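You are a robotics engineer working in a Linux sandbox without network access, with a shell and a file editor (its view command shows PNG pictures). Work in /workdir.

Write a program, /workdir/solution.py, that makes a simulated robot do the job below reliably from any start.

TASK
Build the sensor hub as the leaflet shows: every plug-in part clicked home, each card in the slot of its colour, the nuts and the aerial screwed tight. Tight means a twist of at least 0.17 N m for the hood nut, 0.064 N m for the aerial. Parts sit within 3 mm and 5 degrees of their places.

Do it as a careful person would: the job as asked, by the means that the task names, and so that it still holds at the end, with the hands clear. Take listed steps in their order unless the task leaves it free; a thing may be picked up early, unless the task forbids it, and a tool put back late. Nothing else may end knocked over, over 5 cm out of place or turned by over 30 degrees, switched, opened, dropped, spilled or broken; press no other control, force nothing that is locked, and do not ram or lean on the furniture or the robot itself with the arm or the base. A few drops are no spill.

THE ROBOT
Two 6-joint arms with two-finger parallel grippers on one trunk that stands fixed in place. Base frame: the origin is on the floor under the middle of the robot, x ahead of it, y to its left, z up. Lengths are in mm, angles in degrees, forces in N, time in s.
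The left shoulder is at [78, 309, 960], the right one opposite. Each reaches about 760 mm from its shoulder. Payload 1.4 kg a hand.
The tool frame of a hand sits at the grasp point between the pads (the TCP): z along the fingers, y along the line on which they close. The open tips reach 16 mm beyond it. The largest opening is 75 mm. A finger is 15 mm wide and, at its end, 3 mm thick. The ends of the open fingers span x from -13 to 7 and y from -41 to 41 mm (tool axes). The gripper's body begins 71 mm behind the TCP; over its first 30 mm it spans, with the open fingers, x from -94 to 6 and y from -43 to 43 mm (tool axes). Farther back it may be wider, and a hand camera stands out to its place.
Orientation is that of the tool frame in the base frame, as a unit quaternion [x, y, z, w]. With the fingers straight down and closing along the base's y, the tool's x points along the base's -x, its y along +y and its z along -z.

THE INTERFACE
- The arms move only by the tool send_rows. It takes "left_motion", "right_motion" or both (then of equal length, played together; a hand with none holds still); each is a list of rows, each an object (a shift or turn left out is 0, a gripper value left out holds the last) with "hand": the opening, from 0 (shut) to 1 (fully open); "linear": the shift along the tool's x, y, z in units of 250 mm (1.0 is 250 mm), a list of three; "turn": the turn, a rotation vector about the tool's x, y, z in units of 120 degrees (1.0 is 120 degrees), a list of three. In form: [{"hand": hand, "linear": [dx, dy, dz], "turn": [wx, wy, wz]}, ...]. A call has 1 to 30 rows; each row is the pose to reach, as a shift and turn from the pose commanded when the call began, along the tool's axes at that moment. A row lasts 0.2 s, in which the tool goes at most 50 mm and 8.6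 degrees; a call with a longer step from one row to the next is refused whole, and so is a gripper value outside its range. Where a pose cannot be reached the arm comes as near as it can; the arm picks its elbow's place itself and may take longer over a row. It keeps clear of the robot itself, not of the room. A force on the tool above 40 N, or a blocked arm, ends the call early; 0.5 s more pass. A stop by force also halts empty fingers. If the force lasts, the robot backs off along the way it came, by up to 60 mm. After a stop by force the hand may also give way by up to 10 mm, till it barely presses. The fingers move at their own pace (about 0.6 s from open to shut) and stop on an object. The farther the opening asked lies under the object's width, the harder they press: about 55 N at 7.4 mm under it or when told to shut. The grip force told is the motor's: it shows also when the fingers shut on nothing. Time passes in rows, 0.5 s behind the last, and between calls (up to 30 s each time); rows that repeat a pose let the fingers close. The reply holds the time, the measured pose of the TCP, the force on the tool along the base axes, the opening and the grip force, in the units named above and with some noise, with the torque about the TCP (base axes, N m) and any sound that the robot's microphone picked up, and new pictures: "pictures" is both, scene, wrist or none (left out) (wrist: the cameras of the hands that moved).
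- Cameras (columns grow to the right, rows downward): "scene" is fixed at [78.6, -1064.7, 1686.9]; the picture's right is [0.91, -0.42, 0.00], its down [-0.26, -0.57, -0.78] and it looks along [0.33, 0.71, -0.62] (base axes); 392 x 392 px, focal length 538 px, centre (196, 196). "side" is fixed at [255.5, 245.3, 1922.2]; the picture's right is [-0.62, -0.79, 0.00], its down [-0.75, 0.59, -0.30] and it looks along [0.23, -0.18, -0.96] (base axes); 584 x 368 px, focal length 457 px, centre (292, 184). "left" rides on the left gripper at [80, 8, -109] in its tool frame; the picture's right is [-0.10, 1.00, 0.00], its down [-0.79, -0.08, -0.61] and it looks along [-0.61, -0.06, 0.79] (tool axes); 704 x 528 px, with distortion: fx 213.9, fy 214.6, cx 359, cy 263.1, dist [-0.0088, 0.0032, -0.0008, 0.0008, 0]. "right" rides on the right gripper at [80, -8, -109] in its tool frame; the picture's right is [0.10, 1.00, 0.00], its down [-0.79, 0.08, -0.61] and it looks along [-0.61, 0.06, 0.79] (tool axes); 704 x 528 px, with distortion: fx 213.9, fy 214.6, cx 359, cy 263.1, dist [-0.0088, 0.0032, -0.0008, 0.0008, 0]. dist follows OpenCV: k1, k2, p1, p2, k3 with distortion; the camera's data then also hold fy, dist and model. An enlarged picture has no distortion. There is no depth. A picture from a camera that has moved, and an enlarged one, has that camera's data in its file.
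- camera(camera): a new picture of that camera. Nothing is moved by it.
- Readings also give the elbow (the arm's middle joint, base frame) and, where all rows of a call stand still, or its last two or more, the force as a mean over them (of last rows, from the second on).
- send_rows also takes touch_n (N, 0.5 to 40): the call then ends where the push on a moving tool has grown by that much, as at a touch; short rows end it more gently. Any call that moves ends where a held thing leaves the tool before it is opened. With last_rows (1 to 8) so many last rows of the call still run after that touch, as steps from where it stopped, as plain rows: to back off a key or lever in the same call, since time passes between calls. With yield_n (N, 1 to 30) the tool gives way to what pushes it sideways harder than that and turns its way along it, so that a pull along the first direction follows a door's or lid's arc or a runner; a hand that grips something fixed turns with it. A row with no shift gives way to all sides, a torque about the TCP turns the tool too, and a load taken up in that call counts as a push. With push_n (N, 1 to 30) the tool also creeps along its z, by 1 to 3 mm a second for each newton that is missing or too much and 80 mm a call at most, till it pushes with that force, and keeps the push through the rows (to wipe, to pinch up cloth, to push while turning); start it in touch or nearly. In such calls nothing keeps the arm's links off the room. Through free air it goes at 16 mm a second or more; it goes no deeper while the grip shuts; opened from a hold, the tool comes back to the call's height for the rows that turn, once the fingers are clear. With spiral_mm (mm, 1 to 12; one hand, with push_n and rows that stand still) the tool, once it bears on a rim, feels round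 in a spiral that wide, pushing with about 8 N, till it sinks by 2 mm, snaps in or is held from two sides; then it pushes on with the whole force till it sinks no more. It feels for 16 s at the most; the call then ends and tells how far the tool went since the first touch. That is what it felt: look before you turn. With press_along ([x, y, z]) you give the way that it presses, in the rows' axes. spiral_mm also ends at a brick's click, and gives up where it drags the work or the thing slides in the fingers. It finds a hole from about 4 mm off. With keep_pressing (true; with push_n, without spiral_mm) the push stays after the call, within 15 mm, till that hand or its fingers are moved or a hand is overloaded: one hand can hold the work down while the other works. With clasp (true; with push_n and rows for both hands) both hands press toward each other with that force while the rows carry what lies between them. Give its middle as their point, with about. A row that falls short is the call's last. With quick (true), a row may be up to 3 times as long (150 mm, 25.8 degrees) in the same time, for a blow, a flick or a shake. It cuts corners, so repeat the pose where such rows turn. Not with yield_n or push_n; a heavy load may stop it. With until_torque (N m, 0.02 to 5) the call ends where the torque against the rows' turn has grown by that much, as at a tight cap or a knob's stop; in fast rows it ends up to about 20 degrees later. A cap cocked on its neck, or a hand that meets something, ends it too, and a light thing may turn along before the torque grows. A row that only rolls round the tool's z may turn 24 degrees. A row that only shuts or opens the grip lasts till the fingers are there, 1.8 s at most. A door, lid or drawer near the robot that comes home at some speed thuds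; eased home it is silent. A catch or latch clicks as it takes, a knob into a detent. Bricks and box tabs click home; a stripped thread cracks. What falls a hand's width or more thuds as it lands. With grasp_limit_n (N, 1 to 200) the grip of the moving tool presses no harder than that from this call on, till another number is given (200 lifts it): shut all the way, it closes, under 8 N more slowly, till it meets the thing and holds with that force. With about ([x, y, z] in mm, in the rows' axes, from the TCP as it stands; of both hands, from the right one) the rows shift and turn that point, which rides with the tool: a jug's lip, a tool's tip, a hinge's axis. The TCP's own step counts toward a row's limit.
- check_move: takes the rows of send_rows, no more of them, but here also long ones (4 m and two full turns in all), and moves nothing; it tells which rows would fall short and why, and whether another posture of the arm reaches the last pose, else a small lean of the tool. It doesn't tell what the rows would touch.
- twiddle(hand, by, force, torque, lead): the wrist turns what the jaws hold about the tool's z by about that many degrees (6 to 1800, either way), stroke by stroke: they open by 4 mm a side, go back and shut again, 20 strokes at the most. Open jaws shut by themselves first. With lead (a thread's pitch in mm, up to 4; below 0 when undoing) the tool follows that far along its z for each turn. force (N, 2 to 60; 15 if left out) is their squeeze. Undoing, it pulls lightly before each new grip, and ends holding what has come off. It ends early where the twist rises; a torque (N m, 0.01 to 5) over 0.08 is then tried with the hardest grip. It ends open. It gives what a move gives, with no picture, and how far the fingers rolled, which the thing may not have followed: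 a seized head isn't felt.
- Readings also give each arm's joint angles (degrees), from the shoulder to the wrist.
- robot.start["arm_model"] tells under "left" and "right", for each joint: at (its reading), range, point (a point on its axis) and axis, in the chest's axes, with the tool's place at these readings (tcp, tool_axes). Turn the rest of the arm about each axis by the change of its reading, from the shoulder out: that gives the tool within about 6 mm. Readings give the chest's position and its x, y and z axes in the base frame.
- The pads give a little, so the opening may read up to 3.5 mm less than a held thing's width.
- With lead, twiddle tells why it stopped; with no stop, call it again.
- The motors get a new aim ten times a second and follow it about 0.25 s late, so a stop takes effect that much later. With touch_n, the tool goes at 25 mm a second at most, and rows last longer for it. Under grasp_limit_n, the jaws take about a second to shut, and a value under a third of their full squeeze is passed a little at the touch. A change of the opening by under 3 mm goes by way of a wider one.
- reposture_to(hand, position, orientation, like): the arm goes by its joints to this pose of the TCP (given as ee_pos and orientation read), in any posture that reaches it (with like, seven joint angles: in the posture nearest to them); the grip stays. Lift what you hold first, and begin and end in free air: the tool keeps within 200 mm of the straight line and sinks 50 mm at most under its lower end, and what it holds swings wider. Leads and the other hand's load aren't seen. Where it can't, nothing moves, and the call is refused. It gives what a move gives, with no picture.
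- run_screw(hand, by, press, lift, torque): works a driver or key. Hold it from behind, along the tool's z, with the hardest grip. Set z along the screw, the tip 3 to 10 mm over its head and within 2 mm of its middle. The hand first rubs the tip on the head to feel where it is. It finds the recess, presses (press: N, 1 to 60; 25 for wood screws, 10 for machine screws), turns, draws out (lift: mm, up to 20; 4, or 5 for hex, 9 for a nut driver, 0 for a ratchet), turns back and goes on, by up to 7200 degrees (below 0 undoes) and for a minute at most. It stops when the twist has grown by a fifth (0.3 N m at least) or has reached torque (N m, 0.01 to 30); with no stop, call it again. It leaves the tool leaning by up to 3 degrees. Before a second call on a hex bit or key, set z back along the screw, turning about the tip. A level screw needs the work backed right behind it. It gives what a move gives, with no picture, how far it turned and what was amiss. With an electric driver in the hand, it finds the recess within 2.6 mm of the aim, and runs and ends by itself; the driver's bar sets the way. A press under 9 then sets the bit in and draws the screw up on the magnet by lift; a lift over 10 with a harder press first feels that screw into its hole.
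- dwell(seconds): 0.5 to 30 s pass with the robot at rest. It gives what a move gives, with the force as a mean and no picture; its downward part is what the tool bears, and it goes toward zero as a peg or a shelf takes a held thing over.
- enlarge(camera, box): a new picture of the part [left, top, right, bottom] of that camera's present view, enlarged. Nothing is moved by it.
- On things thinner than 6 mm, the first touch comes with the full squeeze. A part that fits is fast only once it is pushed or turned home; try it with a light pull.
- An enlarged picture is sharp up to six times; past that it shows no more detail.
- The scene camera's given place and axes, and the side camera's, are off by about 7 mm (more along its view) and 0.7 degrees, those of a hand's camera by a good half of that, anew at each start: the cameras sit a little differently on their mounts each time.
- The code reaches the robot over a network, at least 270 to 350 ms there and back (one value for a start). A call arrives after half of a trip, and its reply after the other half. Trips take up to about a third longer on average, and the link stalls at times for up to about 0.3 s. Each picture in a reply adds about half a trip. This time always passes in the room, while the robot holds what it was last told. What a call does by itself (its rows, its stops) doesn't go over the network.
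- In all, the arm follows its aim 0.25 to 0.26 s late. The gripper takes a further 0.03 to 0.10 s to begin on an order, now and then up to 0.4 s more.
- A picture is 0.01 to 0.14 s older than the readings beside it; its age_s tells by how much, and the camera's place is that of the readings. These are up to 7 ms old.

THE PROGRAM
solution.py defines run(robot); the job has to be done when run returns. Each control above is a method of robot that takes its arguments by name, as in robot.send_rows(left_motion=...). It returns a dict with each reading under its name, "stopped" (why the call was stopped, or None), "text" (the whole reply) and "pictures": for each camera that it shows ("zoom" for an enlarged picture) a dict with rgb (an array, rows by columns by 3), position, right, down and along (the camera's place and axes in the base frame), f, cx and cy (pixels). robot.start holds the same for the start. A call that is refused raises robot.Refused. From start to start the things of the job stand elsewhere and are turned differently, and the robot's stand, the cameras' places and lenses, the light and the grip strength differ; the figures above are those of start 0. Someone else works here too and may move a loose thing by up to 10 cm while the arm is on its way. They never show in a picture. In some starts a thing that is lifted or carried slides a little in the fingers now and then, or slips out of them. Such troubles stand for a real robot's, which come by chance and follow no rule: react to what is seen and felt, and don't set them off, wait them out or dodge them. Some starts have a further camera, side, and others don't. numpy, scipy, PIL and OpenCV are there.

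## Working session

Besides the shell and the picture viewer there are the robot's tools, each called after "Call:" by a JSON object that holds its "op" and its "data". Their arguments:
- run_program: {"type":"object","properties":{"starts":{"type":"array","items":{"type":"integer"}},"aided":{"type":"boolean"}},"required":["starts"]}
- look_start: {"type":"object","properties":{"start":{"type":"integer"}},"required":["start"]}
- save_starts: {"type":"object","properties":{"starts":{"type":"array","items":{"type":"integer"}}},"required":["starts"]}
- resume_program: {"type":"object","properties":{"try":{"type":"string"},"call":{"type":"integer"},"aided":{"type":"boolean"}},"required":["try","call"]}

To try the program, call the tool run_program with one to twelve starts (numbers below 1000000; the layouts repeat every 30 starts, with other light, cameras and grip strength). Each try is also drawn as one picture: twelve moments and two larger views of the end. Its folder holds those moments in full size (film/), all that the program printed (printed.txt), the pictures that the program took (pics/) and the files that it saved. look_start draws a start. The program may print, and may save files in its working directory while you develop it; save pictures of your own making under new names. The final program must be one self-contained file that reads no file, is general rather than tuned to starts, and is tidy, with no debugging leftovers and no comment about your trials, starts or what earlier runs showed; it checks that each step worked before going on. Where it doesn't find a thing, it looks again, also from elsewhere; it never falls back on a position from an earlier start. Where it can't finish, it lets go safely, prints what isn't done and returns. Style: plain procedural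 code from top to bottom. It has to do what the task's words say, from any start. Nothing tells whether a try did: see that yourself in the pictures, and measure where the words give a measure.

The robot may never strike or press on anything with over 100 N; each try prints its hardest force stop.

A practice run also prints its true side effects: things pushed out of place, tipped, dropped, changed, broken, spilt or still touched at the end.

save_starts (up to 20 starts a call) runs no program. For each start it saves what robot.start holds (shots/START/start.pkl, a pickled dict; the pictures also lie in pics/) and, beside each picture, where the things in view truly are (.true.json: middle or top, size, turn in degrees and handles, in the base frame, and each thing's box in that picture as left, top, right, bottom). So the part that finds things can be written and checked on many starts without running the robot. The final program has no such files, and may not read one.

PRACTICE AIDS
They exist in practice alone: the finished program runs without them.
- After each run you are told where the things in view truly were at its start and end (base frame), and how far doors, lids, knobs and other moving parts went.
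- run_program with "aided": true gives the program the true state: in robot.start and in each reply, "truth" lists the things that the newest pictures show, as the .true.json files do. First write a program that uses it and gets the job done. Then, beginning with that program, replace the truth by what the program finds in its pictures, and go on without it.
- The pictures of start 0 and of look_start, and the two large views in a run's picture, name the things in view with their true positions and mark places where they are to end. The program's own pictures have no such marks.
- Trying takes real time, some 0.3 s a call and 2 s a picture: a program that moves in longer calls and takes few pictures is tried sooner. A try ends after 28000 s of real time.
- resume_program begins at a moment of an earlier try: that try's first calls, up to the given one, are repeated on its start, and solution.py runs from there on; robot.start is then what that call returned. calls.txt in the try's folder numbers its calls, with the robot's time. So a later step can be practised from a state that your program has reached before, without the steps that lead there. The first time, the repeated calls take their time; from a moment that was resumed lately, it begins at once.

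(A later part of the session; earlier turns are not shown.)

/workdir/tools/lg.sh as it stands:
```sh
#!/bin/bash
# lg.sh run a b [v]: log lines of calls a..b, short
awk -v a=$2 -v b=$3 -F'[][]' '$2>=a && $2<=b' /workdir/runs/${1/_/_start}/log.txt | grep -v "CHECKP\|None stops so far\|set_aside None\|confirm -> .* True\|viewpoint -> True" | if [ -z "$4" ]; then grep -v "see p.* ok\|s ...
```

```bash
cd /workdir; cat src/k_handle.py src/l_drag.py; cat dev/dbg.py dev/t10.py
```

```text
# ---------------------------------------------------------------- picking up and putting down

def raised(pose, height):
    return shift(0, 0, height) @ pose


def holding(hand):
    """Whether the fingers still have their thing between them. If not, it counts as lost."""
    arm = ARMS[hand]
    if arm['held'] is not None and arm['width'] < min(3, arm['gripped'] / 2):
        lose(arm['held'])
    return arm['held'] is not None


def see_held(picture, thing, least=0.5):
    """Corrects the pose of a held thing by a picture, also if it has slid in the fingers."""
    if register(picture, thing, least, 20):
        return True
    slid = np.kron(np.eye(2), inv(own_pose(thing))[:3, :3]) * ((5, 0.5, 5, 1, 8, 1) if thing['kind'] not in BIG else (3, 0.5, 3, 0.5, 4, 0.5))
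    WORLD['spread'][np.ix_(thing['slots'], thing['slots'])] += slid @ slid.T
    return register(picture, thing, least, 40)


def close_on(hand, thing, hold):
    """Shuts the fingers on a thing. Tells whether they stopped at its width."""
    grip(hand, 0)
    width = ARMS[hand]['width']
    if not (width > 5 if hold['use'] == 'rough' else abs(width + 1 - hold['width']) < 3.5):
        return False
    off = twist(inv(tool_pose(hand)) @ pose_of(thing) @ hold['pose']) * (1, 0, 1, 0, 1, 0)
    set_pose(thing, tool_pose(hand) @ from_twist(off) @ inv(hold['pose']), np.zeros(6), hand)
    slack = np.kron(np.eye(2), hold['pose'][:3, :3]) * (1, 0.4, 1, 0.7, 1.5, 0.7) * (2 if thing['kind'] in CARDS else 1)
    lever = np.eye(6)
    lever[:3, 3:] = np.cross(apply(hold['pose'], vec(0, 0, 12)), np.radians(np.eye(3))).T
    WORLD['spread'][np.ix_(thing['slots'], thing['slots'])] = lever @ slack @ slack.T @ lever.T
    ARMS[hand].update(held=thing, gripped=width, hold=hold)
    return True


def let_go(hand):
    """Opens the fingers as far as there is room, and lifts them off the thing."""
    arm, thing = ARMS[hand], ARMS[hand]['held']
    width, cloud = max(arm['gripped'], arm['hold']['width']), obstacles()
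    spare = next((spare for spare in (14, 10, 7) if clearance(gripper(min(75, width + spare)), tool_pose(hand), cloud) > 0.5), 4)
    set_pose(thing, pose_of(thing), (2, 2, 2, 2, 2, 3))
    arm['held'] = None
    play({hand: [resting(hand)] * 3}, width + spare)
    slide(hand, raised(tool_pose(hand), 45))


def pick(hand, thing, hold):
    """Takes a thing with a grasp, unless it turns out to lie differently. Tells whether it is in the hand."""
    def tool(height):
        return raised(pose_of(thing) @ hold['pose'], height)
    planned, edgewise, hemmed = tool(0), hold['use'] == 'give', hemmed_in(thing)
    travel(hand, tool(55), hold['opening'])
    if not confirm(hand, thing):
        discover(hand)
        return False
    if norm(twist(inv(planned) @ tool(0)) * (1, 1, 1, 2, 2, 2)) > 30:
        return False
    settle(hand, tool(20), 3, 2)
    if not (observe(hand, thing) or confirm(hand, thing)) or (edgewise and hemmed_in(thing) and not hemmed):
        return False
    thing['failed'].append((hand, hold['pose']))
    settle(hand, tool(4 * edgewise), 1.5, 3)
    if edgewise:
        bear(hand, tool(-1), tool(0)[:3, 3], 0.5)
    sideways, height, _ = miss_of(hand, tool(0), tool(0)[:3, 3])
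    if max(sideways, height) < 5.5 and not close_on(hand, thing, hold):
        grip(hand, hold['opening'])
        loosen(thing, looseness(thing['kind']))
    slide(hand, raised(tool_pose(hand), 40))
    if holding(hand):
        thing['failed'].pop()
    return ARMS[hand]['held'] is not None


def put_down(hand, spot):
    """Sets the held thing down on the bench in a pose, and looks where it stands then."""
    thing, rough = ARMS[hand]['held'], ARMS[hand]['hold']['use'] == 'rough'

    def tool(height):
        return raised(spot @ inv(own_pose(thing)), height)
    travel(hand, tool(30))
    if holding(hand):
        if not rough:
            see_held(snap(hand, corners_of(thing), 15), thing)
        settle(hand, tool(8), 3, 1)
        bear(hand, tool(-2), spot[:3, 3], 0.5)
    if holding(hand):
        let_go(hand)
        thing['failed'] = []
        set_pose(thing, upright(*place_of(thing)[:2], 0, yaw_of(pose_of(thing) @ inv(spot))) @ shift(*-apply(spot, MIDDLES[thing['kind']])[:2], 0)
                 @ spot, looseness(thing['kind']))
        if rough or not confirm(hand, thing):
            thing['found'] = False
            discover(hand)


def meeting_place(giver, takers):
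    """Where in the air the other hand can best take the held card, and with which of the grasps (with their costs)."""
    taker, held, side = OTHER[giver], inv(own_pose(ARMS[giver]['held'])), SIDE[giver]
    turns = np.array([pointing(side * yaw, tilt) @ turn(0, 0, roll) for yaw in (-30, 0, 30, 60, 90)
                      for tilt in range(0, 91, 15) for roll in range(-120, 121, 20)])
    tools = np.concatenate([shift(x, side * y, 940) @ turns for x in (340, 400, 460) for y in (0, 80)])
    options, cloud = [], obstacles()
    for cost, hold in takers:
        giving = tools @ inv(hold['pose']) @ held
        apart = side * ((giving - tools) @ vec(-40, 0, -166, 1))[:, 1]
        costs = (cost + meeting_cost(held, hold) + reach_cost(giver, giving) + reach_cost(taker, tools) + reach_cost(taker, tools @ shift(0, 0, -50))
                 + np.maximum(0, 200 - apart) / 60 + (tools[:, 2, 2] + giving[:, 2, 2] + 2) ** 2)
        options += [(costs[i], giving[i], tools[i], hold) for i in np.argsort(costs)[:12] if costs[i] < np.inf]
    for _, giving, taking, hold in sorted(options, key=first):
        if (min(clearance(gripper(75), pose, cloud) for pose in (giving, taking)) >= 20
                and clearance(WRIST, taking, arm_points(giver, joints_for(giver, giving))) > 10):
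            return giving, hold
    return None, None


def hand_over(giver, job):
    """Passes a card that is held by its edges to the other hand, which takes its grip block."""
    taker, card, holds = OTHER[giver], ARMS[giver]['held'], fitting_grasps(job['kind'])
    see_held(snap(giver, corners_of(card), 15), card)
    costs = fitting_costs(job, holds)[HANDS.index(taker)]
    giving, hold = meeting_place(giver, [(costs[i], holds[i]) for i in np.argsort(costs)[:8] if costs[i] < np.inf])
    if giving is None:
        return False

    def tool(back):
        return pose_of(card) @ hold['pose'] @ shift(0, 0, -back)
    travel(giver, giving)
    if holding(giver):
        see_held(snap(giver, corners_of(card), 15), card)
        travel(taker, tool(60), hold['width'] + 16, alone=False)
    for back in (22, 0):
        if not holding(giver):
            return False
        see_held(snap(taker, corners_of(card), 25), card, 0.42)
        settle(taker, tool(back), 3 if back else 1.2, 3)
    if not close_on(taker, card, hold):
        grip(taker, hold['width'] + 16)
        slide(taker, tool_pose(taker) @ shift(0, 0, -60))
        return False
    ARMS[giver]['held'] = None
    grip(giver, 75)
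    slide(giver, tool_pose(giver) @ shift(0, 0, -70))
    return holding(taker)


def set_aside(hand):
    """Puts whatever the hand holds down on a free spot."""
    if holding(hand):
        thing, cloud = ARMS[hand]['held'], obstacles()
        spots, numbers, costs = spots_for(thing, resting_poses(thing['kind'])[:3 if thing['kind'] in CARDS else 5])
        tools = spots @ inv(own_pose(thing))
        costs += reach_cost(hand, tools) + 10 * (tools[:, 2, 2] + 1) + 5 * ((numbers == 0) == (thing['kind'] in CARDS))
        for i in np.argsort(costs)[:100]:
            if costs[i] < np.inf and crowding(ARMS[hand]['width'] + 12, raised(tools[i], 2), cloud) < np.inf:
                return put_down(hand, spots[i])
        if len(spots):
            put_down(hand, spots[np.argmin(costs)])


def lying_in(outlines, thing):
    """The loose things, besides one, that lie in or beside an area."""
    near = distance_from(footprints(outlines)) < MARGIN
    return [other for other in known(thing, the('chassis')) if not other['home'] and (near & footprints([corners_of(other)])).any()]


def shift_to(spot, hand, thing, hold):
    """Moves a thing to a spot on the bench. A large one first gets room made for it."""
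    if thing['kind'] in BIG:
        clear_area([apply(spot, CORNERS[thing['kind']])], thing)
    if thing['found'] and not lying_in([apply(spot, CORNERS[thing['kind']])], thing) and pick(hand, thing, hold):
        put_down(hand, spot)


def clear_area(outlines, owner):
    """Moves the parts out of an area that a thing needs, to where they can be taken for their jobs later."""
    kept = WORLD['kept']
    WORLD['kept'] = kept + [points + MARGIN * unit(points - points.mean(0)) for points in outlines]
    for _ in range(24):
        for thing in sorted(lying_in(outlines, owner), key=lambda thing: (len(thing['failed']), thing['kind'] not in BIG)):
            jobs = [job for job in JOBS if job['kind'] == thing['kind']]
            cost, hand, hold, spot = plan(thing, min(jobs, key=lambda job: abs(place_of(thing)[1] / 5 + job['pose'][0, 3])), must_move=True)
            if np.isfinite(cost):
                shift_to(spot, hand, thing, hold)
                break
        else:
            break
    WORLD['kept'] = kept


def fetch(job):
    """Gets a part for a job into a hand, held so that it can go into its place. Gives that hand, or None."""
    for _ in range(10):
        if not search(job['kind']):
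            return None
        plans = []
        for thing in sorted((thing for thing in known() if thing['kind'] == job['kind'] and not thing['home']),
                            key=lambda thing: len(thing['failed'])):
            plans.append((*plan(thing, job), thing))
        cost, hand, hold, spot, thing = min(plans, key=first)
        if np.isinf(cost):
            lose(thing)
        elif spot is not None:
            shift_to(spot, hand, thing, hold)
        elif pick(hand, thing, hold):
            if hold['use'] == 'fit':
                return hand
            if hand_over(hand, job):
                return OTHER[hand]
            set_aside(hand)
    return None


# ---------------------------------------------------------------- drawing the chassis into reach

SOLE = np.array([(x, y, 0.0) for x in (-150, 150) for y in (-80, 80)])
LIFT = 62
LEAD = vec(40, 40, 0, 0, 0, 15)


def hub_cost(x, y, yaw):
    """How badly the hands reach the screws, and the sockets from the front, with the chassis at a place."""
    hub = upright(x, y, TABLE, yaw)
    screws = apply(hub, np.array([on_chassis(job)[:3, 3] for job in JOBS if job['kind'] in SCREWED]))
    reach = np.min([np.linalg.norm((screws - shoulder(hand)[:3, 3])[:, :2], axis=1) for hand in HANDS], 0)
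    return ((np.maximum(0, reach - 435) / 22) ** 2).sum() + (wrap(yaw + 90) / 20) ** 2 + (y / 150) ** 2 + (max(0, 410 - x) / 30) ** 2


def way_between(*stops):
    """Poses of the chassis, a short step apart, through stops (x, y, yaw)."""
    places = [place for a, b in zip(stops, stops[1:]) for place in np.linspace(a, b, int(norm((b - a) * (1, 1, 2.5)) / 15) + 2)[1:]]
    return [upright(x, y, TABLE, yaw) for x, y, yaw in places]


def swept(way):
    return [apply(pose, SOLE) for pose in way]


def chassis_way():
    """The best way for the chassis to a place where all work on it is in reach, with few parts to clear from it."""
    pose = pose_of(the('chassis'))
    start = vec(*pose[:2, 3], yaw_of(pose))
    fixed = ~WORLD['bench'] & ~footprints([apply(pose, SOLE)])
    outlines = [(8 if thing['kind'] in RAISED else 4 if thing['kind'] == 'hood' else 0.3,
                 np.nonzero(distance_from(footprints([corners_of(thing)])) < MARGIN + 2)) for thing in known(the('chassis'))]

    def trouble(way):
        area = footprints(swept(way))
        return (area & fixed).sum() / 12 + sum(price for price, cells in outlines if area[cells].any())
    goals = sorted((hub_cost(*goal), goal) for goal in itertools.product(range(380, 541, 8), range(-200, 201, 20), range(-130, -49, 10)))
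    goals = sorted((cost + trouble([upright(x, y, TABLE, yaw)]), cost, (x, y, yaw)) for cost, (x, y, yaw) in goals[:1500])
    best = hub_cost(*start) - 1.5, []
    for least, cost, (x, y, yaw) in goals[:60]:
        for angle in [angle for angle in wrap(yaw - start[2]) + vec(-360, 0, 360) if abs(angle) < 230 and least < best[0]]:
            goal = vec(x, y, start[2] + angle)
            for early in ((1, 1, 1), (1, 0, 0), (0, 1, 0), (1, 1, 0), (1, 0, 1), (0, 0, 1)):
                way = way_between(start, np.where(early, goal, start), goal)
                best = min(best, (cost + trouble(way) + len(way) / 25, way), key=first)
    return best[1]


def post_holds(way):
    """For each hand a grasp on one of the chassis's posts, and how many steps of the way both can follow."""
    cloud, way = obstacles(the('chassis')), np.array([pose_of(the('chassis'))] + way)
    way = way[np.maximum.accumulate([abs(yaw_of(inv(way[0]) @ pose)) for pose in way]) < 55]
    holds = {post: [(pinch(*post, PLATE + 35, heading, tilt), tilt) for heading in range(0, 360, 15) for tilt in range(0, 49, 8)] for post in POSTS}
    costs = {(hand, post): np.array([np.maximum.accumulate(np.maximum(reach_cost(hand, way @ hold), reach_cost(hand, raised(way @ hold, LIFT))))
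                                     + (tilt / 30) ** 2 for hold, tilt in holds[post]]) for hand in HANDS for post in POSTS}
    for steps in sorted({len(way) - 1, *range(2, len(way) - 1, 2)} - {0}, reverse=True):
        stops, options = way[[0, steps // 2, steps]], []
        for hand, post in zip(HANDS, sorted(POSTS, key=lambda post: -apply(stops[1], vec(*post, 0))[1])):
            ranked = [(costs[hand, post][i, steps], holds[post][i][0]) for i in np.argsort(costs[hand, post][:, steps])]
            options.append([(cost, hold) for cost, hold in ranked[:40] if cost < np.inf
                            and min(clearance(gripper(40), pose @ hold, cloud, 4) for pose in stops) > 3])
        for (_, left), (_, right) in sorted(itertools.product(*options), key=lambda pair: pair[0][0] + pair[1][0])[:300]:
            if all(arm_gap('left', joints_for('left', raised(pose @ left, a)), joints_for('right', raised(pose @ right, b))) > 40
                   for a, b in ((0, 0), (0, LIFT), (LIFT, LIFT)) for pose in stops):
                return {'left': left, 'right': right}, steps
    return None, 0


def drag(way):
    """Takes the chassis by its posts and slides it along as much of the way as one grasp allows."""
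    chassis = the('chassis')
    holds, steps = post_holds(way)
    if steps < 1:
        return
    for hand in HANDS:
        park(hand)
    for hand in HANDS:
        planned, blocking = pose_of(chassis), len(lying_in(swept(way[:steps]), chassis))
        travel(hand, raised(planned @ holds[hand], LIFT), 40, alone=False)
        discover(hand)
        if not (observe(hand, chassis) or confirm(hand, chassis)):
            return
        if norm(twist(inv(planned) @ pose_of(chassis))) > 20 or len(lying_in(swept(way[:steps]), chassis)) > blocking:
            return
    for hand in HANDS:
        settle(hand, pose_of(chassis) @ holds[hand], 2.5, 3)
    call('send_rows', left_motion=[{'hand': 0}], right_motion=[{'hand': 0}])
    holds = {hand: inv(pose_of(chassis)) @ tool_pose(hand) for hand in HANDS}

    def dragged():
        ends = [(tool_pose(hand)[:2, 3] @ (1, 1j), holds[hand][:2, 3] @ (1, 1j)) for hand in HANDS]
        spin = (ends[0][0] - ends[1][0]) / (ends[0][1] - ends[1][1])
        middle = (ends[0][0] + ends[1][0] - spin / abs(spin) * (ends[0][1] + ends[1][1])) / 2
        return upright(middle.real, middle.imag, TABLE, np.degrees(np.angle(spin)))
    if all(ARMS[hand]['width'] > 5 for hand in HANDS):
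        lead, parts = np.eye(4), np.array_split(np.array(way[:steps]), 1 + steps // 5)
        for part in parts + [parts[-1][-1:]] * 3:
            if not play({hand: paced(hand, [aim_of(hand)] + [limited(joints_for(hand, pose @ lead @ holds[hand])) for pose in part], 10) for hand in HANDS}):
                break
            if norm(twist(inv(dragged()) @ way[steps - 1]) * (1, 1, 1, 2, 2, 2)) < 6:
                break
            lead = from_twist(np.clip(twist(lead) + 0.8 * twist(inv(dragged()) @ part[-1]), -LEAD, LEAD))
        play({hand: paced(hand, [aim_of(hand), ARMS[hand]['q']], 10) for hand in HANDS})
        set_pose(chassis, dragged(), (8, 8, 0.3, 0.1, 0.1, 4))
    call('send_rows', left_motion=[{'hand': 0.55}], right_motion=[{'hand': 0.55}])
    play({hand: leading(hand, line(hand, raised(tool_pose(hand), LIFT)), 25) for hand in HANDS})
    for hand in HANDS:
        observe(hand, chassis)


def place_chassis():
    for _ in range(9):
        way = chassis_way() if search('chassis') else []
        if not way:
            break
        WORLD['goal'] = way[-1]
        clear_area(swept(way), the('chassis'))
        drag(way)
    WORLD.pop('goal', None)


# ---------------------------------------------------------------- DEV
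import pickle, time, os, traceback, json
np.set_printoptions(precision=2, suppress=True, linewidth=220)
DBG = {'n': 0, 'pic': 0, 'log': None, 'calls': []}
def log(*a):
    if DBG['log'] is None: DBG['log'] = open('log.txt', 'w')
    print(f"[{DBG['n']}]", *a, file=DBG['log'], flush=True)
def extra(r):
    return ' | '.join(l for l in r['text'].split('\n') if (not l.startswith(('left', 'right', 'time', 'chest')) or 'hand out' in l) and 'of its own' not in l)
_call = call
class TimeUp(BaseException): pass
def call(name, **kw):
    if now() > DBG.get('cap', 1e9): DBG['cap'] = 1e9; raise TimeUp()
    try: r = _call(name, **kw)
    except Exception as e:
        DBG['n'] += 1; log('REFUSED', name, str(e)[:200]); raise
    DBG['n'] += 1; DBG['r'] = r if 'left_ee_pos' in r else DBG.get('r')
    DBG['calls'].append((name, {k: v for k, v in kw.items() if not k.endswith('motion')}, {k: v for k, v in r.items() if k not in ('pictures', 'text')}, {h: dict(q=ARMS[h]['q'], aim=ARMS[h].get('aim')) for h in HANDS}))
    if extra(r) or r.get('stopped'): log('   >', name, r.get('stopped'), extra(r))
    return r
_enlarged = enlarged
def enlarged(hand, corners):
    p = _enlarged(hand, corners); p['n'] = DBG['n']
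    cv2.imwrite(f"p{p['n']:04d}.jpg", p['rgb'][..., ::-1], [cv2.IMWRITE_JPEG_QUALITY, 96, cv2.IMWRITE_JPEG_SAMPLING_FACTOR, cv2.IMWRITE_JPEG_SAMPLING_FACTOR_444])
    pickle.dump({**{k: v for k, v in p.items() if k != 'rgb'}, 'fits': [], 'arms': {h: (ARMS[h]['q'], ARMS[h]['width']) for h in HANDS}}, open(f"p{p['n']:04d}.pkl", 'wb'))
    return p
_fit = fit
def fit(picture, shape, guess, spread, others=(), search=12, start=None):
    r = _fit(picture, shape, guess, spread, others, search, start); DBG['fit'] = (guess, spread, others, search, r); return r
_fit.last = None
_correct = correct
def correct(rates, residual, noise, gate):
    DBG['chi'] = residual @ np.linalg.inv(rates @ WORLD['spread'] @ rates.T + noise) @ residual
    return _correct(rates, residual, noise, gate)
def kind_of(shape): return next((k for k, s in SHAPES.items() if s is shape), None)
_measure = measure
def measure(picture, shape, function, slots, others, *a, **k):
    DBG['chi'] = -1; t = time.process_time(); ok = _measure(picture, shape, function, slots, others, *a, **k)
    guess, spread, others, search, (pose, share, found, noise) = DBG['fit']
    log(f"   see p{picture.get('n')} {picture['hand'][0]} {kind_of(shape)} {'ok' if ok else 'NO'} sh {share:.2f} chi {DBG['chi']:.0f} srch {search:.0f} d", twist(inv(guess) @ pose).round(1), 'sd', np.sqrt(np.diag(noise)).round(1), f'{time.process_time() - t:.1f}s')
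    name = f"p{picture.get('n', 0):04d}.pkl"
    if os.path.exists(name):
        d = pickle.load(open(name, 'rb')); d['fits'].append(dict(kind=kind_of(shape), guess=guess, spread=spread, search=search, pose=pose, share=share, ok=ok, others=[(kind_of(s), T, len(s)) for s, T in others])); pickle.dump(d, open(name, 'wb'))
    return ok
def checkpoint(name):
    pickle.dump(({k: v for k, v in WORLD.items() if k != 'robot'}, ARMS, THINGS, DBG['n']), open(f'ck_{name}.pkl', 'wb')); pickle.dump([j['done'] for j in JOBS], open(f'jobs_{name}.pkl', 'wb')); log('CHECKPOINT', name, DBG['n'])
def restore(robot, path):
    w, a, t, DBG['n'] = pickle.load(open(path, 'rb')); WORLD.update(w, robot=robot); ARMS.update({h: {'stuck': np.zeros(6), **v} for h, v in a.items()}); THINGS[:] = t
    for j, d in zip(JOBS, pickle.load(open(path.replace('ck_', 'jobs_'), 'rb'))): j['done'] = d
_recognise = recognise
def recognise(picture, thing, poses):
    t = time.process_time(); ok = _recognise(picture, thing, poses)
    log(f"  recog p{picture.get('n')} {thing['kind']} {len(poses)} {'YES' if ok else 'no'}", *([place_of(thing).round(), round(yaw_of(pose_of(thing))), round(lean_of(pose_of(thing)))] if ok else [p[:3, 3].round() for p in poses[:1]]), f'{time.process_time() - t:.1f}s')
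    name = f"p{picture.get('n', 0):04d}.pkl"; d = pickle.load(open(name, 'rb'))
    d.setdefault('recog', []).append(dict(kind=thing['kind'], poses=poses, ok=ok, camera=camera_pose(picture['hand'], picture['q']))); pickle.dump(d, open(name, 'wb'))
    return ok
def force(hand):
    r = DBG['r']; return np.array(r.get(hand + '_mean force', r[hand + '_contact_force']))
def run(robot):
    try: main(robot)
    except TimeUp: log('TIME UP'); print('TIME UP; done:', *[j['kind'] for j in JOBS if j['done']])
    except Exception: log(traceback.format_exc()); print("CRASH", traceback.format_exc()[-90:])
    finally: pickle.dump(DBG['calls'], open('calls.pkl', 'wb')); checkpoint('end')
def now(): return DBG['r']['time'] if DBG.get('r') else 0
def traced(name, before=None, after=None):
    g = globals()[name]
    def f(*a, **k):
        if before: log(f't{now():.0f} {name}', before(*a, **k))
        r = g(*a, **k)
        if after: log(f't{now():.0f}   {name} ->', after(r, *a, **k))
        return r
    globals()[name] = f
def pz(P): return f'{P[:3, 3].round(1)} yaw {yaw_of(P):.1f} lean {lean_of(P):.1f}'
def rel(job, thing): return twist(inv(goal_of(job)) @ pose_of(thing)).round(1)
traced('pick', lambda h, t, g: f"{h} {t['kind']} {g['use']} w{g['width']:.0f} open{g['opening']:.0f} tilt{180 - lean_of(pose_of(t) @ g['pose']):.0f} at {pz(pose_of(t))} q{joints_for(h, pose_of(t) @ g['pose']).round()}", lambda r, h, t, g: f"{r} width {ARMS[h]['width']}")
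traced('put_down', lambda h, s: f"{h} {pz(s)}")
traced('close_on', None, lambda r, h, t, g: f"{r} width {ARMS[h]['width']} of {g['width']:.1f}")
traced('hand_over', lambda h, j: h, lambda r, *a: r)
traced('confirm', None, lambda r, h, t: f"{t['kind']} {r}")
traced('lose', lambda t: f"{t['kind']} {place_of(t).round()}")
traced('drag', lambda w: f"{pz(pose_of(the('chassis')))} to {pz(w[-1])}", lambda r, w: pz(pose_of(the('chassis'))))
traced('line_up', lambda h, j, t: f"{h} {j['kind']} goal {pz(goal_of(j))}", lambda r, h, j, t: f"{r} {rel(j, ARMS[h]['held']) if ARMS[h]['held'] else ''} q{ARMS[h]['q'].round()}")
traced('settle', None, lambda r, h, p, w, t, point=None, *a: f"{vec(*miss_of(h, p, p[:3, 3] if point is None else point)).round(1)} F{force(h).round()}")
traced('bear', None, lambda r, h, p, point, *a: f"{vec(*miss_of(h, p, point)).round(1)} F{force(h).round()}")
traced('tuck_in', lambda h, j, t, c: f"{c} from {rel(j, ARMS[h]['held'])}", lambda r, h, j, *a: f"{rel(j, ARMS[h]['held'])} F{force(h).round()}")
traced('lower_in', None, lambda r, h, j, *a: f"{rel(j, ARMS[h]['held'])}")
traced('has_entered', None, lambda r, hs, j, t: f"{j['kind']} {r} {rel(j, t)}")
traced('push_home', None, lambda r, h, j, *a: f"{r} {rel(j, ARMS[h]['held'])}")
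traced('screw_home', lambda h, j: f"range {turning_range(h, j)[[0, -1]]}", lambda r, h, j: f"{r}")
traced('twist_of', None, lambda r, h: f"{r:.2f} lag {(ARMS[h]['aim'] - resting(h)).round(1)} F{force(h).round()} T{DBG['r'][h + '_wrist_torque']} z {tool_pose(h)[:3, 3].round(1)} w {ARMS[h]['width']} g {DBG['r'][h + '_grasp_force']}")
traced('do_job', lambda j: f"===== {j['kind']} {j['pose'][:2, 3]}", lambda r, j: f"{j['kind']} DONE={j['done']} cpu {time.process_time():.0f}")
traced('set_aside', lambda h: ARMS[h]['held'] and ARMS[h]['held']['kind'])
traced('viewpoint', None, lambda r, *a, **k: r is not None)
def start_no(): return int(os.getcwd().split('start')[-1].split('_')[0])
def do_jobs(kinds=None):
    for i, job in enumerate(JOBS):
        if not job['done'] and (kinds is None or job['kind'] in kinds) and (job['base'] == 'chassis' or the(job['base'])['home']):
            attempt(do_job, job); checkpoint(f'j{i:02d}')
    for hand in HANDS: park(hand)
    print('t', round(now()), 'cpu', round(time.process_time()), 'not:', *[j['kind'] for j in JOBS if not j['done'] and (kinds is None or j['kind'] in kinds)])
_tuck_in, _push_home = tuck_in, push_home
RNG = np.random.default_rng(1)
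def tuck_in(hand, job, tool, corner):
    thing = ARMS[hand]['held']
    if job['kind'] == 'relay' and not job.get('tried'):
        job['tried'] = True; saved = dict(TUCK); corners = roomy_corners(hand, job, tool)
        for i, par in enumerate([saved, dict(saved, angle=4.5), dict(saved, side=2, down=2.5)]):
            TUCK.update(par); e = RNG.normal(size=2) * 1.0; since = len(WORLD['heard'])
            _tuck_in(hand, job, lambda h, lean=np.eye(4): shift(*e, 0) @ tool(h, lean), corners[(i + 1) % len(corners)])
            log('TRIAL', list(par.values()), 'err', e.round(1), 'rel', rel(job, thing)); TUCK.update(saved)
            if clicked(since): return
            slide(hand, raised(tool_pose(hand), max(4, 16 - height_over(job, thing))), pace=12)
    _tuck_in(hand, job, tool, corner)
def push_home(hand, job, tool, since):
    thing, give = ARMS[hand]['held'], -yielding(hand, goal_of(job)[:3, 3])[:, 2]; rest = resting(hand, joints_for(hand, tool(0)))
    if job is next(j for j in JOBS if j['kind'] == job['kind']):
        for f in (10, 13, 16):
            if not clicked(since):
                play({hand: [rest + give * part for part in (f - 3, f - 1.5, f)]}); log('STAGE', f, rel(job, thing), force(hand).round())
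    return _push_home(hand, job, tool, since)
def main(robot):
    n = start_no(); DBG['cap'] = 1300
    begin(robot); log(os.getcwd()); prepare(); checkpoint('survey')
    place_chassis(); checkpoint('placed')
    do_jobs(('hood', 'nut', 'aerial') if n >= 150 else ('board', 'hood') + tuple(SOCKETS))
```

```bash
cd /workdir; cat src/c_models.py; python3 tools/ev.py 024_60 
```

```text
# ---------------------------------------------------------------- shapes of the things

COLOURS = {
    'table': (140, 146, 144), 'pcb': (25, 85, 58), 'cream': (190, 182, 150), 'green': (55, 150, 70),
    'black': (28, 28, 30), 'white': (200, 200, 195), 'gold': (185, 145, 50), 'metal': (165, 165, 178),
    'post': (120, 122, 118), 'blue': (35, 90, 180), 'yellow': (210, 175, 35), 'red': (180, 40, 40),
    'orange': (215, 105, 30), 'purple': (115, 40, 160), 'hood': (50, 80, 120), 'brown': (90, 55, 30),
    'finger': (40, 40, 40)}
MATERIALS = list(COLOURS)
CARDS = ('blue', 'yellow', 'red')


def solid(points, material, radius=0.0):
    """A convex body: its corners, face planes, edges with their two faces, and edge radius."""
    points = np.array(points, float)
    hull = ConvexHull(points)
    planes, face = np.unique(hull.equations.round(5) + 0.0, axis=0, return_inverse=True)
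    edges = [[*(set(corners) & set(hull.simplices[j])), face[i], face[j]]
             for i, corners in enumerate(hull.simplices) for j in hull.neighbors[i] if face[i] < face[j]]
    return {'points': points, 'planes': planes, 'edges': np.array(edges), 'radius': radius,
            'material': MATERIALS.index(material)}


def box(xs, ys, zs, material, radius=0.0):
    return solid(list(itertools.product(xs, ys, zs)), material, radius)


def span(middle, size):
    return middle - size / 2, middle + size / 2


def rod(x, y, zs, width, material, sides=16, top=None, phase=0.0):
    angles = (np.arange(sides) + phase) * 2 * np.pi / sides
    return solid([(x + w / 2 * np.cos(a), y + w / 2 * np.sin(a), z)
                  for z, w in zip(zs, (width, top or width)) for a in angles], material)


def wall(xs, ys, height, material, inner):
    """A socket's wall, chamfered at the top on its inner side (an axis and a sign)."""
    points = [(x, y, z) for x in xs for y in ys for z in (0, height - 1.2, height)]
    axis, sign = inner
    edge = (xs, ys)[axis][sign > 0]
    return solid([np.array(p) - np.eye(3)[axis] * sign * 1.2 * (p[2] == height and p[axis] == edge)
                  for p in points], material)


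def socket(x, y, length, width, height, material, key=None):
    xs, ys = span(x, length), span(y, width)
    fronts = [xs] if key is None else [(xs[0], x + key - 2.1), (x + key + 2.1, xs[1])]
    return [wall((xs[0], xs[0] + 2), ys, height, material, (0, 1)),
            wall((xs[1] - 2, xs[1]), ys, height, material, (0, -1)),
            wall(xs, (ys[1] - 2, ys[1]), height, material, (1, -1))] + [
        wall(part, (ys[0], ys[0] + 2), height, material, (1, 1)) for part in fronts]


def finger_shape(width):
    """Both fingers at an opening and the gripper's body, in the tool frame."""
    sections = [(16, -7, 0, 2), (-10, -30.4, 0.8, 6.5), (-30, -47.8, 2, 14.8), (-50, -75, 4.1, 23.3), (-62, -94, 4.6, 24)]
    shape = [box((-96, 8), (-62, 62), (-100, -60), 'finger')]
    for side in (-1, 1):
        rings = [[(x, side * (width / 2 + y), z) for x in (back, 6) for y in (inner, outer)]
                 for z, back, inner, outer in sections]
        shape += [solid(a + b, 'finger') for a, b in zip(rings, rings[1:])]
    return shape


def card_shape(colour):
    return [box((-0.7, 0.7), (-28, 28), (5, 34), colour), box((-0.7, 0.7), (-28, 6.7), (0, 5), colour),
            box((-0.7, 0.7), (9.3, 28), (0, 5), colour), box((-6, 6), (-16, 16), (34, 44), colour, 1),
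            box((0.7, 1.7), (-11, -1), (14.5, 24.5), 'black'), box((0.7, 1.7), (5, 15), (16.5, 21.5), 'black'),
            rod(0, -10, (44, 44.1), 5.5, 'white')]


# Where the plug-in parts go on the board, and the sockets' length, width, height, material and key.
PLACES = {'blue': [(-95, 20)], 'yellow': [(-67, 20)], 'red': [(-39, 20)],
          'relay': [(98, 38), (66, 38), (34, 38)], 'fuse': [(82, -3), (42, -3)],
          'flex': [(-96, -48), (-64, -48), (-32, -48), (0, -48)], 'terminal': [(32, -48), (64, -48), (96, -48)]}
SOCKETS = {'relay': (19.6, 32.6, 7, 'black', 3.8), 'fuse': (30.6, 14.6, 6, 'black', None),
           'flex': (28.6, 16.6, 4.2, 'cream', 5), 'terminal': (26.6, 18.6, 6, 'green', 5)}
PLATE = 16.7
PINS = [(-109, 58), (109, -12)]
STANDOFFS = [(x, y) for x in (-109, 0, 109) for y in (-58, 58)] + PINS[1:]
POSTS = [(-125, 24), (125, 24)]


def board_shape():
    shape = [box((-115, 115), (-65, 65), (-1.6, 0), 'pcb'), box((-14, 8), (-11.5, 27.5), (0, 24.4), 'black', 1),
             box(span(-3, 18.5), span(8, 7.5), (24.4, 24.45), 'white')]
    shape += [rod(x, y, (0, 0.05), 7.7, 'gold') for x, y in PINS]
    shape += [box(span(x, 7.8), span(-31, 4.4), (0, 1), 'black') for x in range(-100, 100, 32)]
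    for colour in CARDS:
        x, y = PLACES[colour][0]
        shape += [box(span(x, 18.6), span(y, 69.3), (0, 0.05), colour), box(span(x, 6.7), span(y, 40.4), (0, 7.4), 'black')]
        shape += [box(span(x, 7.9), span(y + side * 28.2, 7.3), (0, 20), 'white') for side in (-1, 1)]
    return shape + [body for kind in SOCKETS for x, y in PLACES[kind] for body in socket(x, y, *SOCKETS[kind])]


def chassis_shape():
    return ([box((-145, 145), (-75, 75), (4.5, PLATE - 1), 'table'), box((-145, 145), (-75, 75), (PLATE - 1, PLATE), 'metal', 0.5)]
            + [rod(x, y, (PLATE, PLATE + 9), 8.5, 'gold', 6, phase=0.5) for x, y in STANDOFFS]
            + [rod(x, y, (PLATE + 9, PLATE + 14.5), 3.7, 'post', 8) for x, y in PINS]
            + [rod(x, y, (PLATE, PLATE + 63.6), 11.2, 'post', 6, phase=0.5) for x, y in POSTS]
            + [rod(x, y, (PLATE + 63.6, PLATE + 79.5), 6, 'post', 8) for x, y in POSTS])


def hood_shape():
    return [box((-138, 138), (-38, 47), (0, 65.4), 'hood', 1), box((-138, 138), (-47, 46.9), (7.2, 65.5), 'hood', 1),
            box(span(0, 53), span(0, 16), (65.5, 80.5), 'black', 1.5), box(span(-70, 67), span(-30, 14.7), (65.5, 65.55), 'white'),
            rod(75, 0, (65.5, 68), 12.2, 'gold', 6, phase=0.5), rod(75, 0, (68, 76.5), 5, 'gold', 8),
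            *[rod(x, 0, (65.5, 65.55), 5.8, 'black') for x, _ in POSTS]]


SHAPES = {
    'chassis': chassis_shape(), 'board': board_shape(), 'hood': hood_shape(),
    **{colour: card_shape(colour) for colour in CARDS},
    'relay': [box((-7.5, 7.5), (-14, 14), (4.2, 27), 'orange', 1), box(span(0, 14.3), span(0, 27.3), (0, 4.2), 'black'),
              box(span(3.8, 3.3), (-16, -14), (1, 4.4), 'orange'), box(span(0, 6.8), span(-10.8, 3.4), (27, 27.1), 'white')],
    'fuse': [box((-13, 13), (-5, 5), (0, 18), 'purple', 1)] + [box(span(x, 6.1), (-5.1, 5.1), (0, 5), 'white') for x in (-8, 8)],
    'flex': [box((-12, 12), (-6.1, 6.1), (0, 12), 'cream', 1), box(span(5.1, 2.9), (-8.3, -6), (1, 3.4), 'cream'),
             box(span(-5.5, 9.7), (-0.2, 0.2), (12, 30.7), 'brown'), box(span(-5.5, 9.7), span(0, 3.8), (30.7, 37.4), 'black', 0.5)]
    + [box(span(x, 1.8), (-6.2, 6.2), (0, 5.1), 'table', 0.4) for x in (-11.2, 11.2)],
    'terminal': [box((-11, 11), (-7, 7), (0, 18), 'green', 1), box(span(5, 3), (-9, -7), (1, 5), 'green')]
    + [box(span(x, 4), (-7.1, -7), (8.8, 13.3), 'black') for x in (-7.1, 0, 7.1)]
    + [rod(x, 1, (18, 18.2), 4.5, 'white') for x in (-7.1, 0, 7.1)],
    'nut': [rod(0, 0, (0, 11.5), 24, 'black', 20)],
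    'aerial': [rod(0, 0, (0, 13.4), 15.2, 'gold'), rod(0, 0, (13.4, 28), 15.3, 'black'), rod(0, 0, (28, 34.5), 15.3, 'black', top=9.8),
               rod(0, 0, (34.5, 74), 9.8, 'black', top=8), rod(0, 0, (74, 76), 8, 'black', top=5)]}
CORNERS = {kind: np.concatenate([body['points'] for body in shape]) for kind, shape in SHAPES.items()}
MIDDLES = {kind: (points.min(0) + points.max(0)) / 2 for kind, points in CORNERS.items()}
COUNTS = {'chassis': 1, 'board': 1, 'hood': 1, **{kind: len(PLACES[kind]) for kind in PLACES}, 'nut': 2, 'aerial': 1}
SYMMETRY = {'fuse': 180, 'nut': 20, 'aerial': 20}
WRIST = [box((-76, -12), (-32, 32), (-205, -100), 'finger'), box((-140, -12), (-36, 36), (-205, -132), 'finger'),
         box((8, 66), (-22, 22), (-125, -80), 'finger'), box((64, 96), (-24, 24), (-126, -94), 'finger')]


def skin(shape):
    """Points on the surface of a shape, for finding how near something comes to it."""
    cloud = []
    for body in shape:
        low, high = body['points'].min(0), body['points'].max(0)
        if high[2] - low[2] > 0.3:
            spacing = 2.5 if (high - low).max() < 100 else 5
            axes = [np.linspace(a, b, int((b - a) / spacing) + 2) for a, b in zip(low, high)]
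            grid = np.stack(np.meshgrid(*axes), -1).reshape(-1, 3)
            cloud += [grid[(grid == high).any(1) | (grid == low)[:, :2].any(1)]]
    return np.concatenate(cloud)


SKINS = {kind: skin(shape) for kind, shape in SHAPES.items()}
024_start60 surveyed@51 relay:lf0 > fuse:rf0 > flex:lf0 > terminal:rf0 > terminal:lf0 > nut:rf0 > DRAG [405.1 19.6] 
  [161] t317 BOARD red:lc0 > board:lf40 > board:lf20 e!217[1.8 1.5 6.1 e!228[0.9 -0.6 5.9 E  relay✓ 
  [280] t562 RELAY relay:lf20 e!318[18.1 -1.1 5.6 e!327[-1.9 0.4 10. E P 
  [341] t716 RELAY relay:lf44 > relay:lf10 E P 
  [396] t841 FUSE fuse:rf0 e!416[-16.9 -19.1 -2. E p!431 e!441[1.9 2.7 6.7 E p!456 e!464[-1.9 -0.1 0.5 E p!482 e!491[12.8 10.5 5.6 e!500[-0.4 0.7 1. > fuse:rf0 e!528[-1.5 -0.6 2.7 e!536[-0.2 -0.6 3. e!546[5.1 -1.8 -8.5 e!554[-16.1 11.8 -5.8 e!563[-2.4 -1. 3. e!573[15.9 13.1 4.9 e!581[1.1 0.2 3.5 > fuse:rf0
```

```bash
cd /workdir; W=190 tools/lg.sh 024_60 396 500 | cut -c1-190 | head -90; cat tools/rv.py | head -30
```

```text
[396] t841 do_job -> relay DONE=True cpu 158
[396] t841 do_job ===== fuse [82 -3]
[396] t841 pick right fuse fit w10 open26 tilt0 at [427.5 -194 740 ] y-89.6 l0.0 q[9 38 107 33 89 99]
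[400] t855 settle -> [1 -0.1 0.3] F[-0 -1 1]
[402] t857 settle -> [0.8 -0.2 0.2] F[0 1 1]
[404] t860 pick -> True width 8.8
[404] t860 line_up right fuse goal [397.9 -61.4 766.7] y-90.5 l0.2
[407] see p407 r chassis NO sh 0.88 chi 58 srch 14 d [1.3 0.1 -1 -0.3 0.2 0 ] sd [0.6 0.2 1 0.2 0.2 0.1] 0.2s
[409] t877 settle -> [1.1 -0.5 0.2] F[2 0 1]
[409] t877 line_up -> ['right', 'left'] [1 0.5 14.5 -0.1 -0.3 180 ] q[40 46 80 50 88 -50]
[410] see p410 r chassis NO sh 0.84 chi 68 srch 13 d [1.7 0.4 -0.5 -0.3 0.2 -0.1] sd [0.5 0.3 0.9 0.2 0.2 0.2] 0.2s
[411] see p411 l fuse NO sh 0.53 chi 30 srch 16 d [1.2 1.1 -2.1 -0.5 -4.5 -1.5] sd [19 4.8 10.3 3.4 3.6 3.4] 0.1s
[411] t877 tuck_in [-1 -1] from [2.1 -0.7 10.3 9.5 -0.6 179.5]
[412] t882 settle -> [0.8 2.1 0.4] F[-4 -3 0]
[413] t885 bear -> [0.8 -0.1 0.2] F[2 1 2]
[414] t891 tuck_in -> [-14 -17.1 -3.4 4.5 5.7 179.5] F[-2 -0 4]
[415] see p415 r fuse NO sh 0.00 chi -1 srch 42 d [-0 -0 0 -0 0 0] sd [100 100 100 100 100 100] 0.0s
[415] see p415 r fuse NO sh 0.00 chi -1 srch 86 d [-0 -0 0 -0 0 0] sd [100 100 100 100 100 100] 0.0s
[416] see p416 l fuse NO sh 0.00 chi -1 srch 74 d [-0 -0 0 -0 -0 -0] sd [100 100 100 100 100 100] 0.1s
[416] see p416 l fuse NO sh 0.00 chi -1 srch 98 d [-0 -0 0 -0 -0 -0] sd [100 100 100 100 100 100] 0.1s
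[416] t891 has_entered -> fuse False [-16.9 -19.1 -2.3 4.6 5.3 179.8]
[418] see p418 r board NO sh 0.60 chi 79 srch 13 d [-2.2 -2.2 2.6 -0.3 0.2 0.4] sd [0.5 0.3 1 0.2 0.2 0.2] 0.6s
[418] see p418 r chassis NO sh 0.73 chi 63 srch 12 d [-1.8 -2.8 1.6 -0.3 0.1 0.2] sd [0.4 0.3 0.9 0.2 0.2 0.2] 0.2s
[419] t896 tuck_in [1 -1] from [-18.4 -17.6 15.7 2.1 2.9 177.4]
[421] t903 settle -> [1.1 3.1 1 ] F[1 0 -0]
[422] t905 bear -> [2.7 -2.3 0.5] F[-1 -3 1]
[423] t911 tuck_in -> [-0.7 -1.6 2 0.7 0.7 179.6] F[-2 -1 4]
[425] see p425 l fuse NO sh 0.00 chi -1 srch 17 d [-0 0 0 0 0 -0] sd [100 100 100 100 100 100] 0.1s
[425] see p425 l fuse NO sh 0.00 chi -1 srch 66 d [-0 0 0 0 0 -0] sd [100 100 100 100 100 100] 0.1s
[425] t911 has_entered -> fuse True [-0.6 0.3 2.5 -1.7 -0.2 179.9]
[426] STAGE 10 [-0.8 2.1 1.4 -0.5 -0.8 179.8] [0 1 10]
[427] STAGE 13 [-1.2 1.6 1 -0.2 -0.7 179.8] [1 1 13]
[428] STAGE 16 [-1.2 1.6 0.3 -0.2 -0.6 179.8] [0 1 15]
[431] t929 push_home -> False [-1 1.9 2.8 0.4 -0.8 179.9]
[434] t931 tuck_in [1 1] from [1 -0.7 11.1 9.4 -2.5 -176.4]
[437] t939 settle -> [1 2.6 1.9] F[0 0 -0]
[438] t942 bear -> [1 0.8 0.4] F[1 2 4]
[439] t948 tuck_in -> [0.7 2.1 5.3 0.5 0.9 -179.8] F[-1 1 5]
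[441] t948 has_entered -> fuse False [1.9 2.7 6.7 -1.5 1.8 -179.7]
[444] t952 tuck_in [-1 1] from [3.8 0.5 10.6 -0.9 1.3 -179.9]
[446] t960 settle -> [1.6 3.2 1.4] F[1 -0 -0]
[447] t963 bear -> [2.5 -1.3 0.5] F[1 1 4]
[448] t969 tuck_in -> [-0.9 2 1.4 -0.3 0 -179.4] F[4 2 6]
[450] see p450 l board NO sh 0.75 chi 115 srch 14 d [-0.8 1.4 -0.5 -0 -0.1 0.1] sd [2.1 0.6 1.6 0.2 0.2 0.2] 0.5s
[450] see p450 l fuse NO sh 0.00 chi -1 srch 16 d [0 0 0 -0 -0 0] sd [100 100 100 100 100 100] 0.2s
[450] see p450 l fuse NO sh 0.00 chi -1 srch 66 d [0 0 0 -0 -0 0] sd [100 100 100 100 100 100] 0.2s
[450] t969 has_entered -> fuse True [-0.6 0.9 2.4 0.3 0.6 -179.1]
[451] STAGE 10 [-0.6 0.3 1.3 0.2 0.4 -179.2] [0 0 8]
[452] STAGE 13 [-0.3 -0.2 0.5 0.3 0.1 -179.3] [-1 -1 10]
[453] STAGE 16 [-1.2 -0.5 0.2 0.2 0.2 -179.2] [2 1 15]
[456] t987 push_home -> False [-0.1 0.9 2.5 0.1 0.5 -179.6]
[459] see p459 l board NO sh 0.73 chi 92 srch 14 d [-0.9 1.2 -0.3 -0.1 -0.1 0.1] sd [2.1 0.6 1.6 0.2 0.2 0.2] 0.5s
[459] t988 tuck_in [-1 -1] from [-1.1 1.6 11.5 3.8 -2.5 179.1]
[460] t993 settle -> [1.8 3.2 0.6] F[-2 -2 0]
[461] t995 bear -> [0.4 -0.6 0.3] F[1 1 5]
[462] t1001 tuck_in -> [-2.1 -1.1 0.4 0.9 0.4 179.7] F[1 1 4]
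[463] see p463 r fuse NO sh 0.00 chi -1 srch 19 d [0 -0 0 0 -0 -0] sd [100 100 100 100 100 100] 0.0s
[463] see p463 r fuse NO sh 0.00 chi -1 srch 88 d [0 -0 0 0 -0 -0] sd [100 100 100 100 100 100] 0.0s
[464] see p464 l board NO sh 0.74 chi 51 srch 14 d [-1 0.5 -0.5 -0 -0.1 0.1] sd [2.1 0.6 1.6 0.2 0.2 0.2] 0.7s
[464] see p464 l fuse NO sh 0.00 chi -1 srch 66 d [0 0 0 0 -0 0] sd [100 100 100 100 100 100] 0.1s
[464] see p464 l fuse NO sh 0.00 chi -1 srch 90 d [0 0 0 0 -0 0] sd [100 100 100 100 100 100] 0.1s
[464] t1001 has_entered -> fuse False [-1.9 -0.1 0.5 0.6 0.1 179.9]
[467] t1006 tuck_in [1 -1] from [-1 -0.4 12.9 0.4 1.1 179.9]
[468] t1011 settle -> [1 2.5 0.4] F[2 2 0]
[469] t1013 bear -> [3.3 -2.6 0.3] F[-1 2 0]
[470] t1019 tuck_in -> [-0.2 -2.4 0.6 0.1 0.6 179.7] F[-2 -1 3]
[472] see p472 l fuse NO sh 0.00 chi -1 srch 16 d [0 0 0 0 -0 -0] sd [100 100 100 100 100 100] 0.1s
[472] see p472 l fuse NO sh 0.00 chi -1 srch 66 d [0 0 0 0 -0 -0] sd [100 100 100 100 100 100] 0.1s
[472] t1019 has_entered -> fuse True [-0.6 -0.7 1 0.8 0 179.7]
[473] STAGE 10 [-1.9 -0.4 0.1 0.8 0 179.9] [-1 -1 8]
[474] STAGE 13 [-2.1 -0.5 -0.4 0.9 0.1 179.9] [1 -1 11]
[475] STAGE 16 [-1.7 -0.4 -0.9 0.8 0.3 179.8] [-0 0 13]
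[482] t1043 push_home -> False [-1.2 0.4 1.6 -0.4 0.2 -180 ]
[485] t1045 tuck_in [1 1] from [0.3 -0.8 9.7 -3.7 -0.1 179.2]
[487] t1053 settle -> [0.7 2.6 1.4] F[-0 -1 0]
[488] t1055 bear -> [1.5 -0.3 0.3] F[1 -0 2]
[489] t1061 tuck_in -> [10.6 9 4.2 3.4 2.9 -179.8] F[-0 -2 7]
[491] t1061 has_entered -> fuse False [12.8 10.5 5.6 4.8 3.1 -179.6]
[493] see p493 r chassis NO sh 0.75 chi 85 srch 11 d [-1.5 0.5 0.9 0.2 -0.1 -0 ] sd [0.5 0.3 1 0.2 0.2 0.2] 0.1s
[494] t1066 tuck_in [-1 1] from [15.3 7.5 11.6 8.6 2.9 -179.5]
[496] t1072 settle -> [2 2.9 1 ] F[3 2 -2]
[497] t1075 bear -> [0.8 0.1 0.2] F[0 -0 2]
[498] t1081 tuck_in -> [-1 0.9 -0.1 0.3 0.1 -179.4] F[-2 -1 4]
[499] see p499 r fuse NO sh 0.00 chi -1 srch 18 d [0 -0 0 -0 -0 -0] sd [100 100 100 100 100 100] 0.0s
[499] see p499 r fuse NO sh 0.00 chi -1 srch 88 d [0 -0 0 -0 -0 -0] sd [100 100 100 100 100 100] 0.0s
[500] see p500 l board NO sh 0.75 chi 85 srch 12 d [-0.9 1 -0.5 -0.1 -0.1 0.2] sd [2.1 0.6 1.6 0.2 0.2 0.2] 0.6s
[500] see p500 l fuse NO sh 0.00 chi -1 srch 66 d [0 0 0 -0 0 -0] sd [100 100 100 100 100 100] 0.1s
[500] see p500 l fuse NO sh 0.00 chi -1 srch 90 d [0 0 0 -0 0 -0] sd [100 100 100 100 100 100] 0.1s
[500] t1081 has_entered -> fuse False [-0.4 0.7 1 0.6 0.3 -179.2]
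# rv.py out cols scale run:n ... : pictures with the first tried pose of recognise (cyan) and the logged fits
import sys; sys.path.insert(0,'/workdir/tools'); from off import *
exec(HEAD); name,cols,k=sys.argv[1],int(sys.argv[2]),float(sys.argv[3]); ims=[]
for a in sys.argv[4:]:
    run,n=a.split(':'); raw=n.endswith('r'); n=int(n.rstrip('r')); run=sorted(glob.glob(f'/workdir/runs/{run.replace("_","_start")}'+('' if '_' in run else '*')))[0]; d=load(f'{run}/p{n:04d}')
    im=cv2.resize((255*(d['rgb']/255.)**(1/1.2)).astype('u1'),None,fx=k,fy=k,interpolation=cv2.INTER_AREA)
    todo=[(r['kind'],inv(r['camera'])@r['poses'][0],(0,255,255),[]) for r in d.get('recog',[]) if not r['ok']]+[(f['kind'],f['pose'],(255,0,255) if f['ok'] else (255,255,0),f['others']) for f in d['fits']]
    for kind,T,c,oth in [] if raw else todo:
        oth=[(SHAPES[x] if x else finger_shape(d['width']),P) for x,P,l in oth if x or l==9]
        for u in project(d,apply(T,outline(d,SHAPES[kind] if kind else finger_shape(d['width']),T,oth,4/k)[0]))*k: im[min(int(u[1]),im.shape[0]-1),min(int(u[0]),im.shape[1]-1)]=c
    cv2.putText(im,a,(3,14),0,.45,(255,255,0),1); ims.append(im)
out(name,tile(ims,cols))
```

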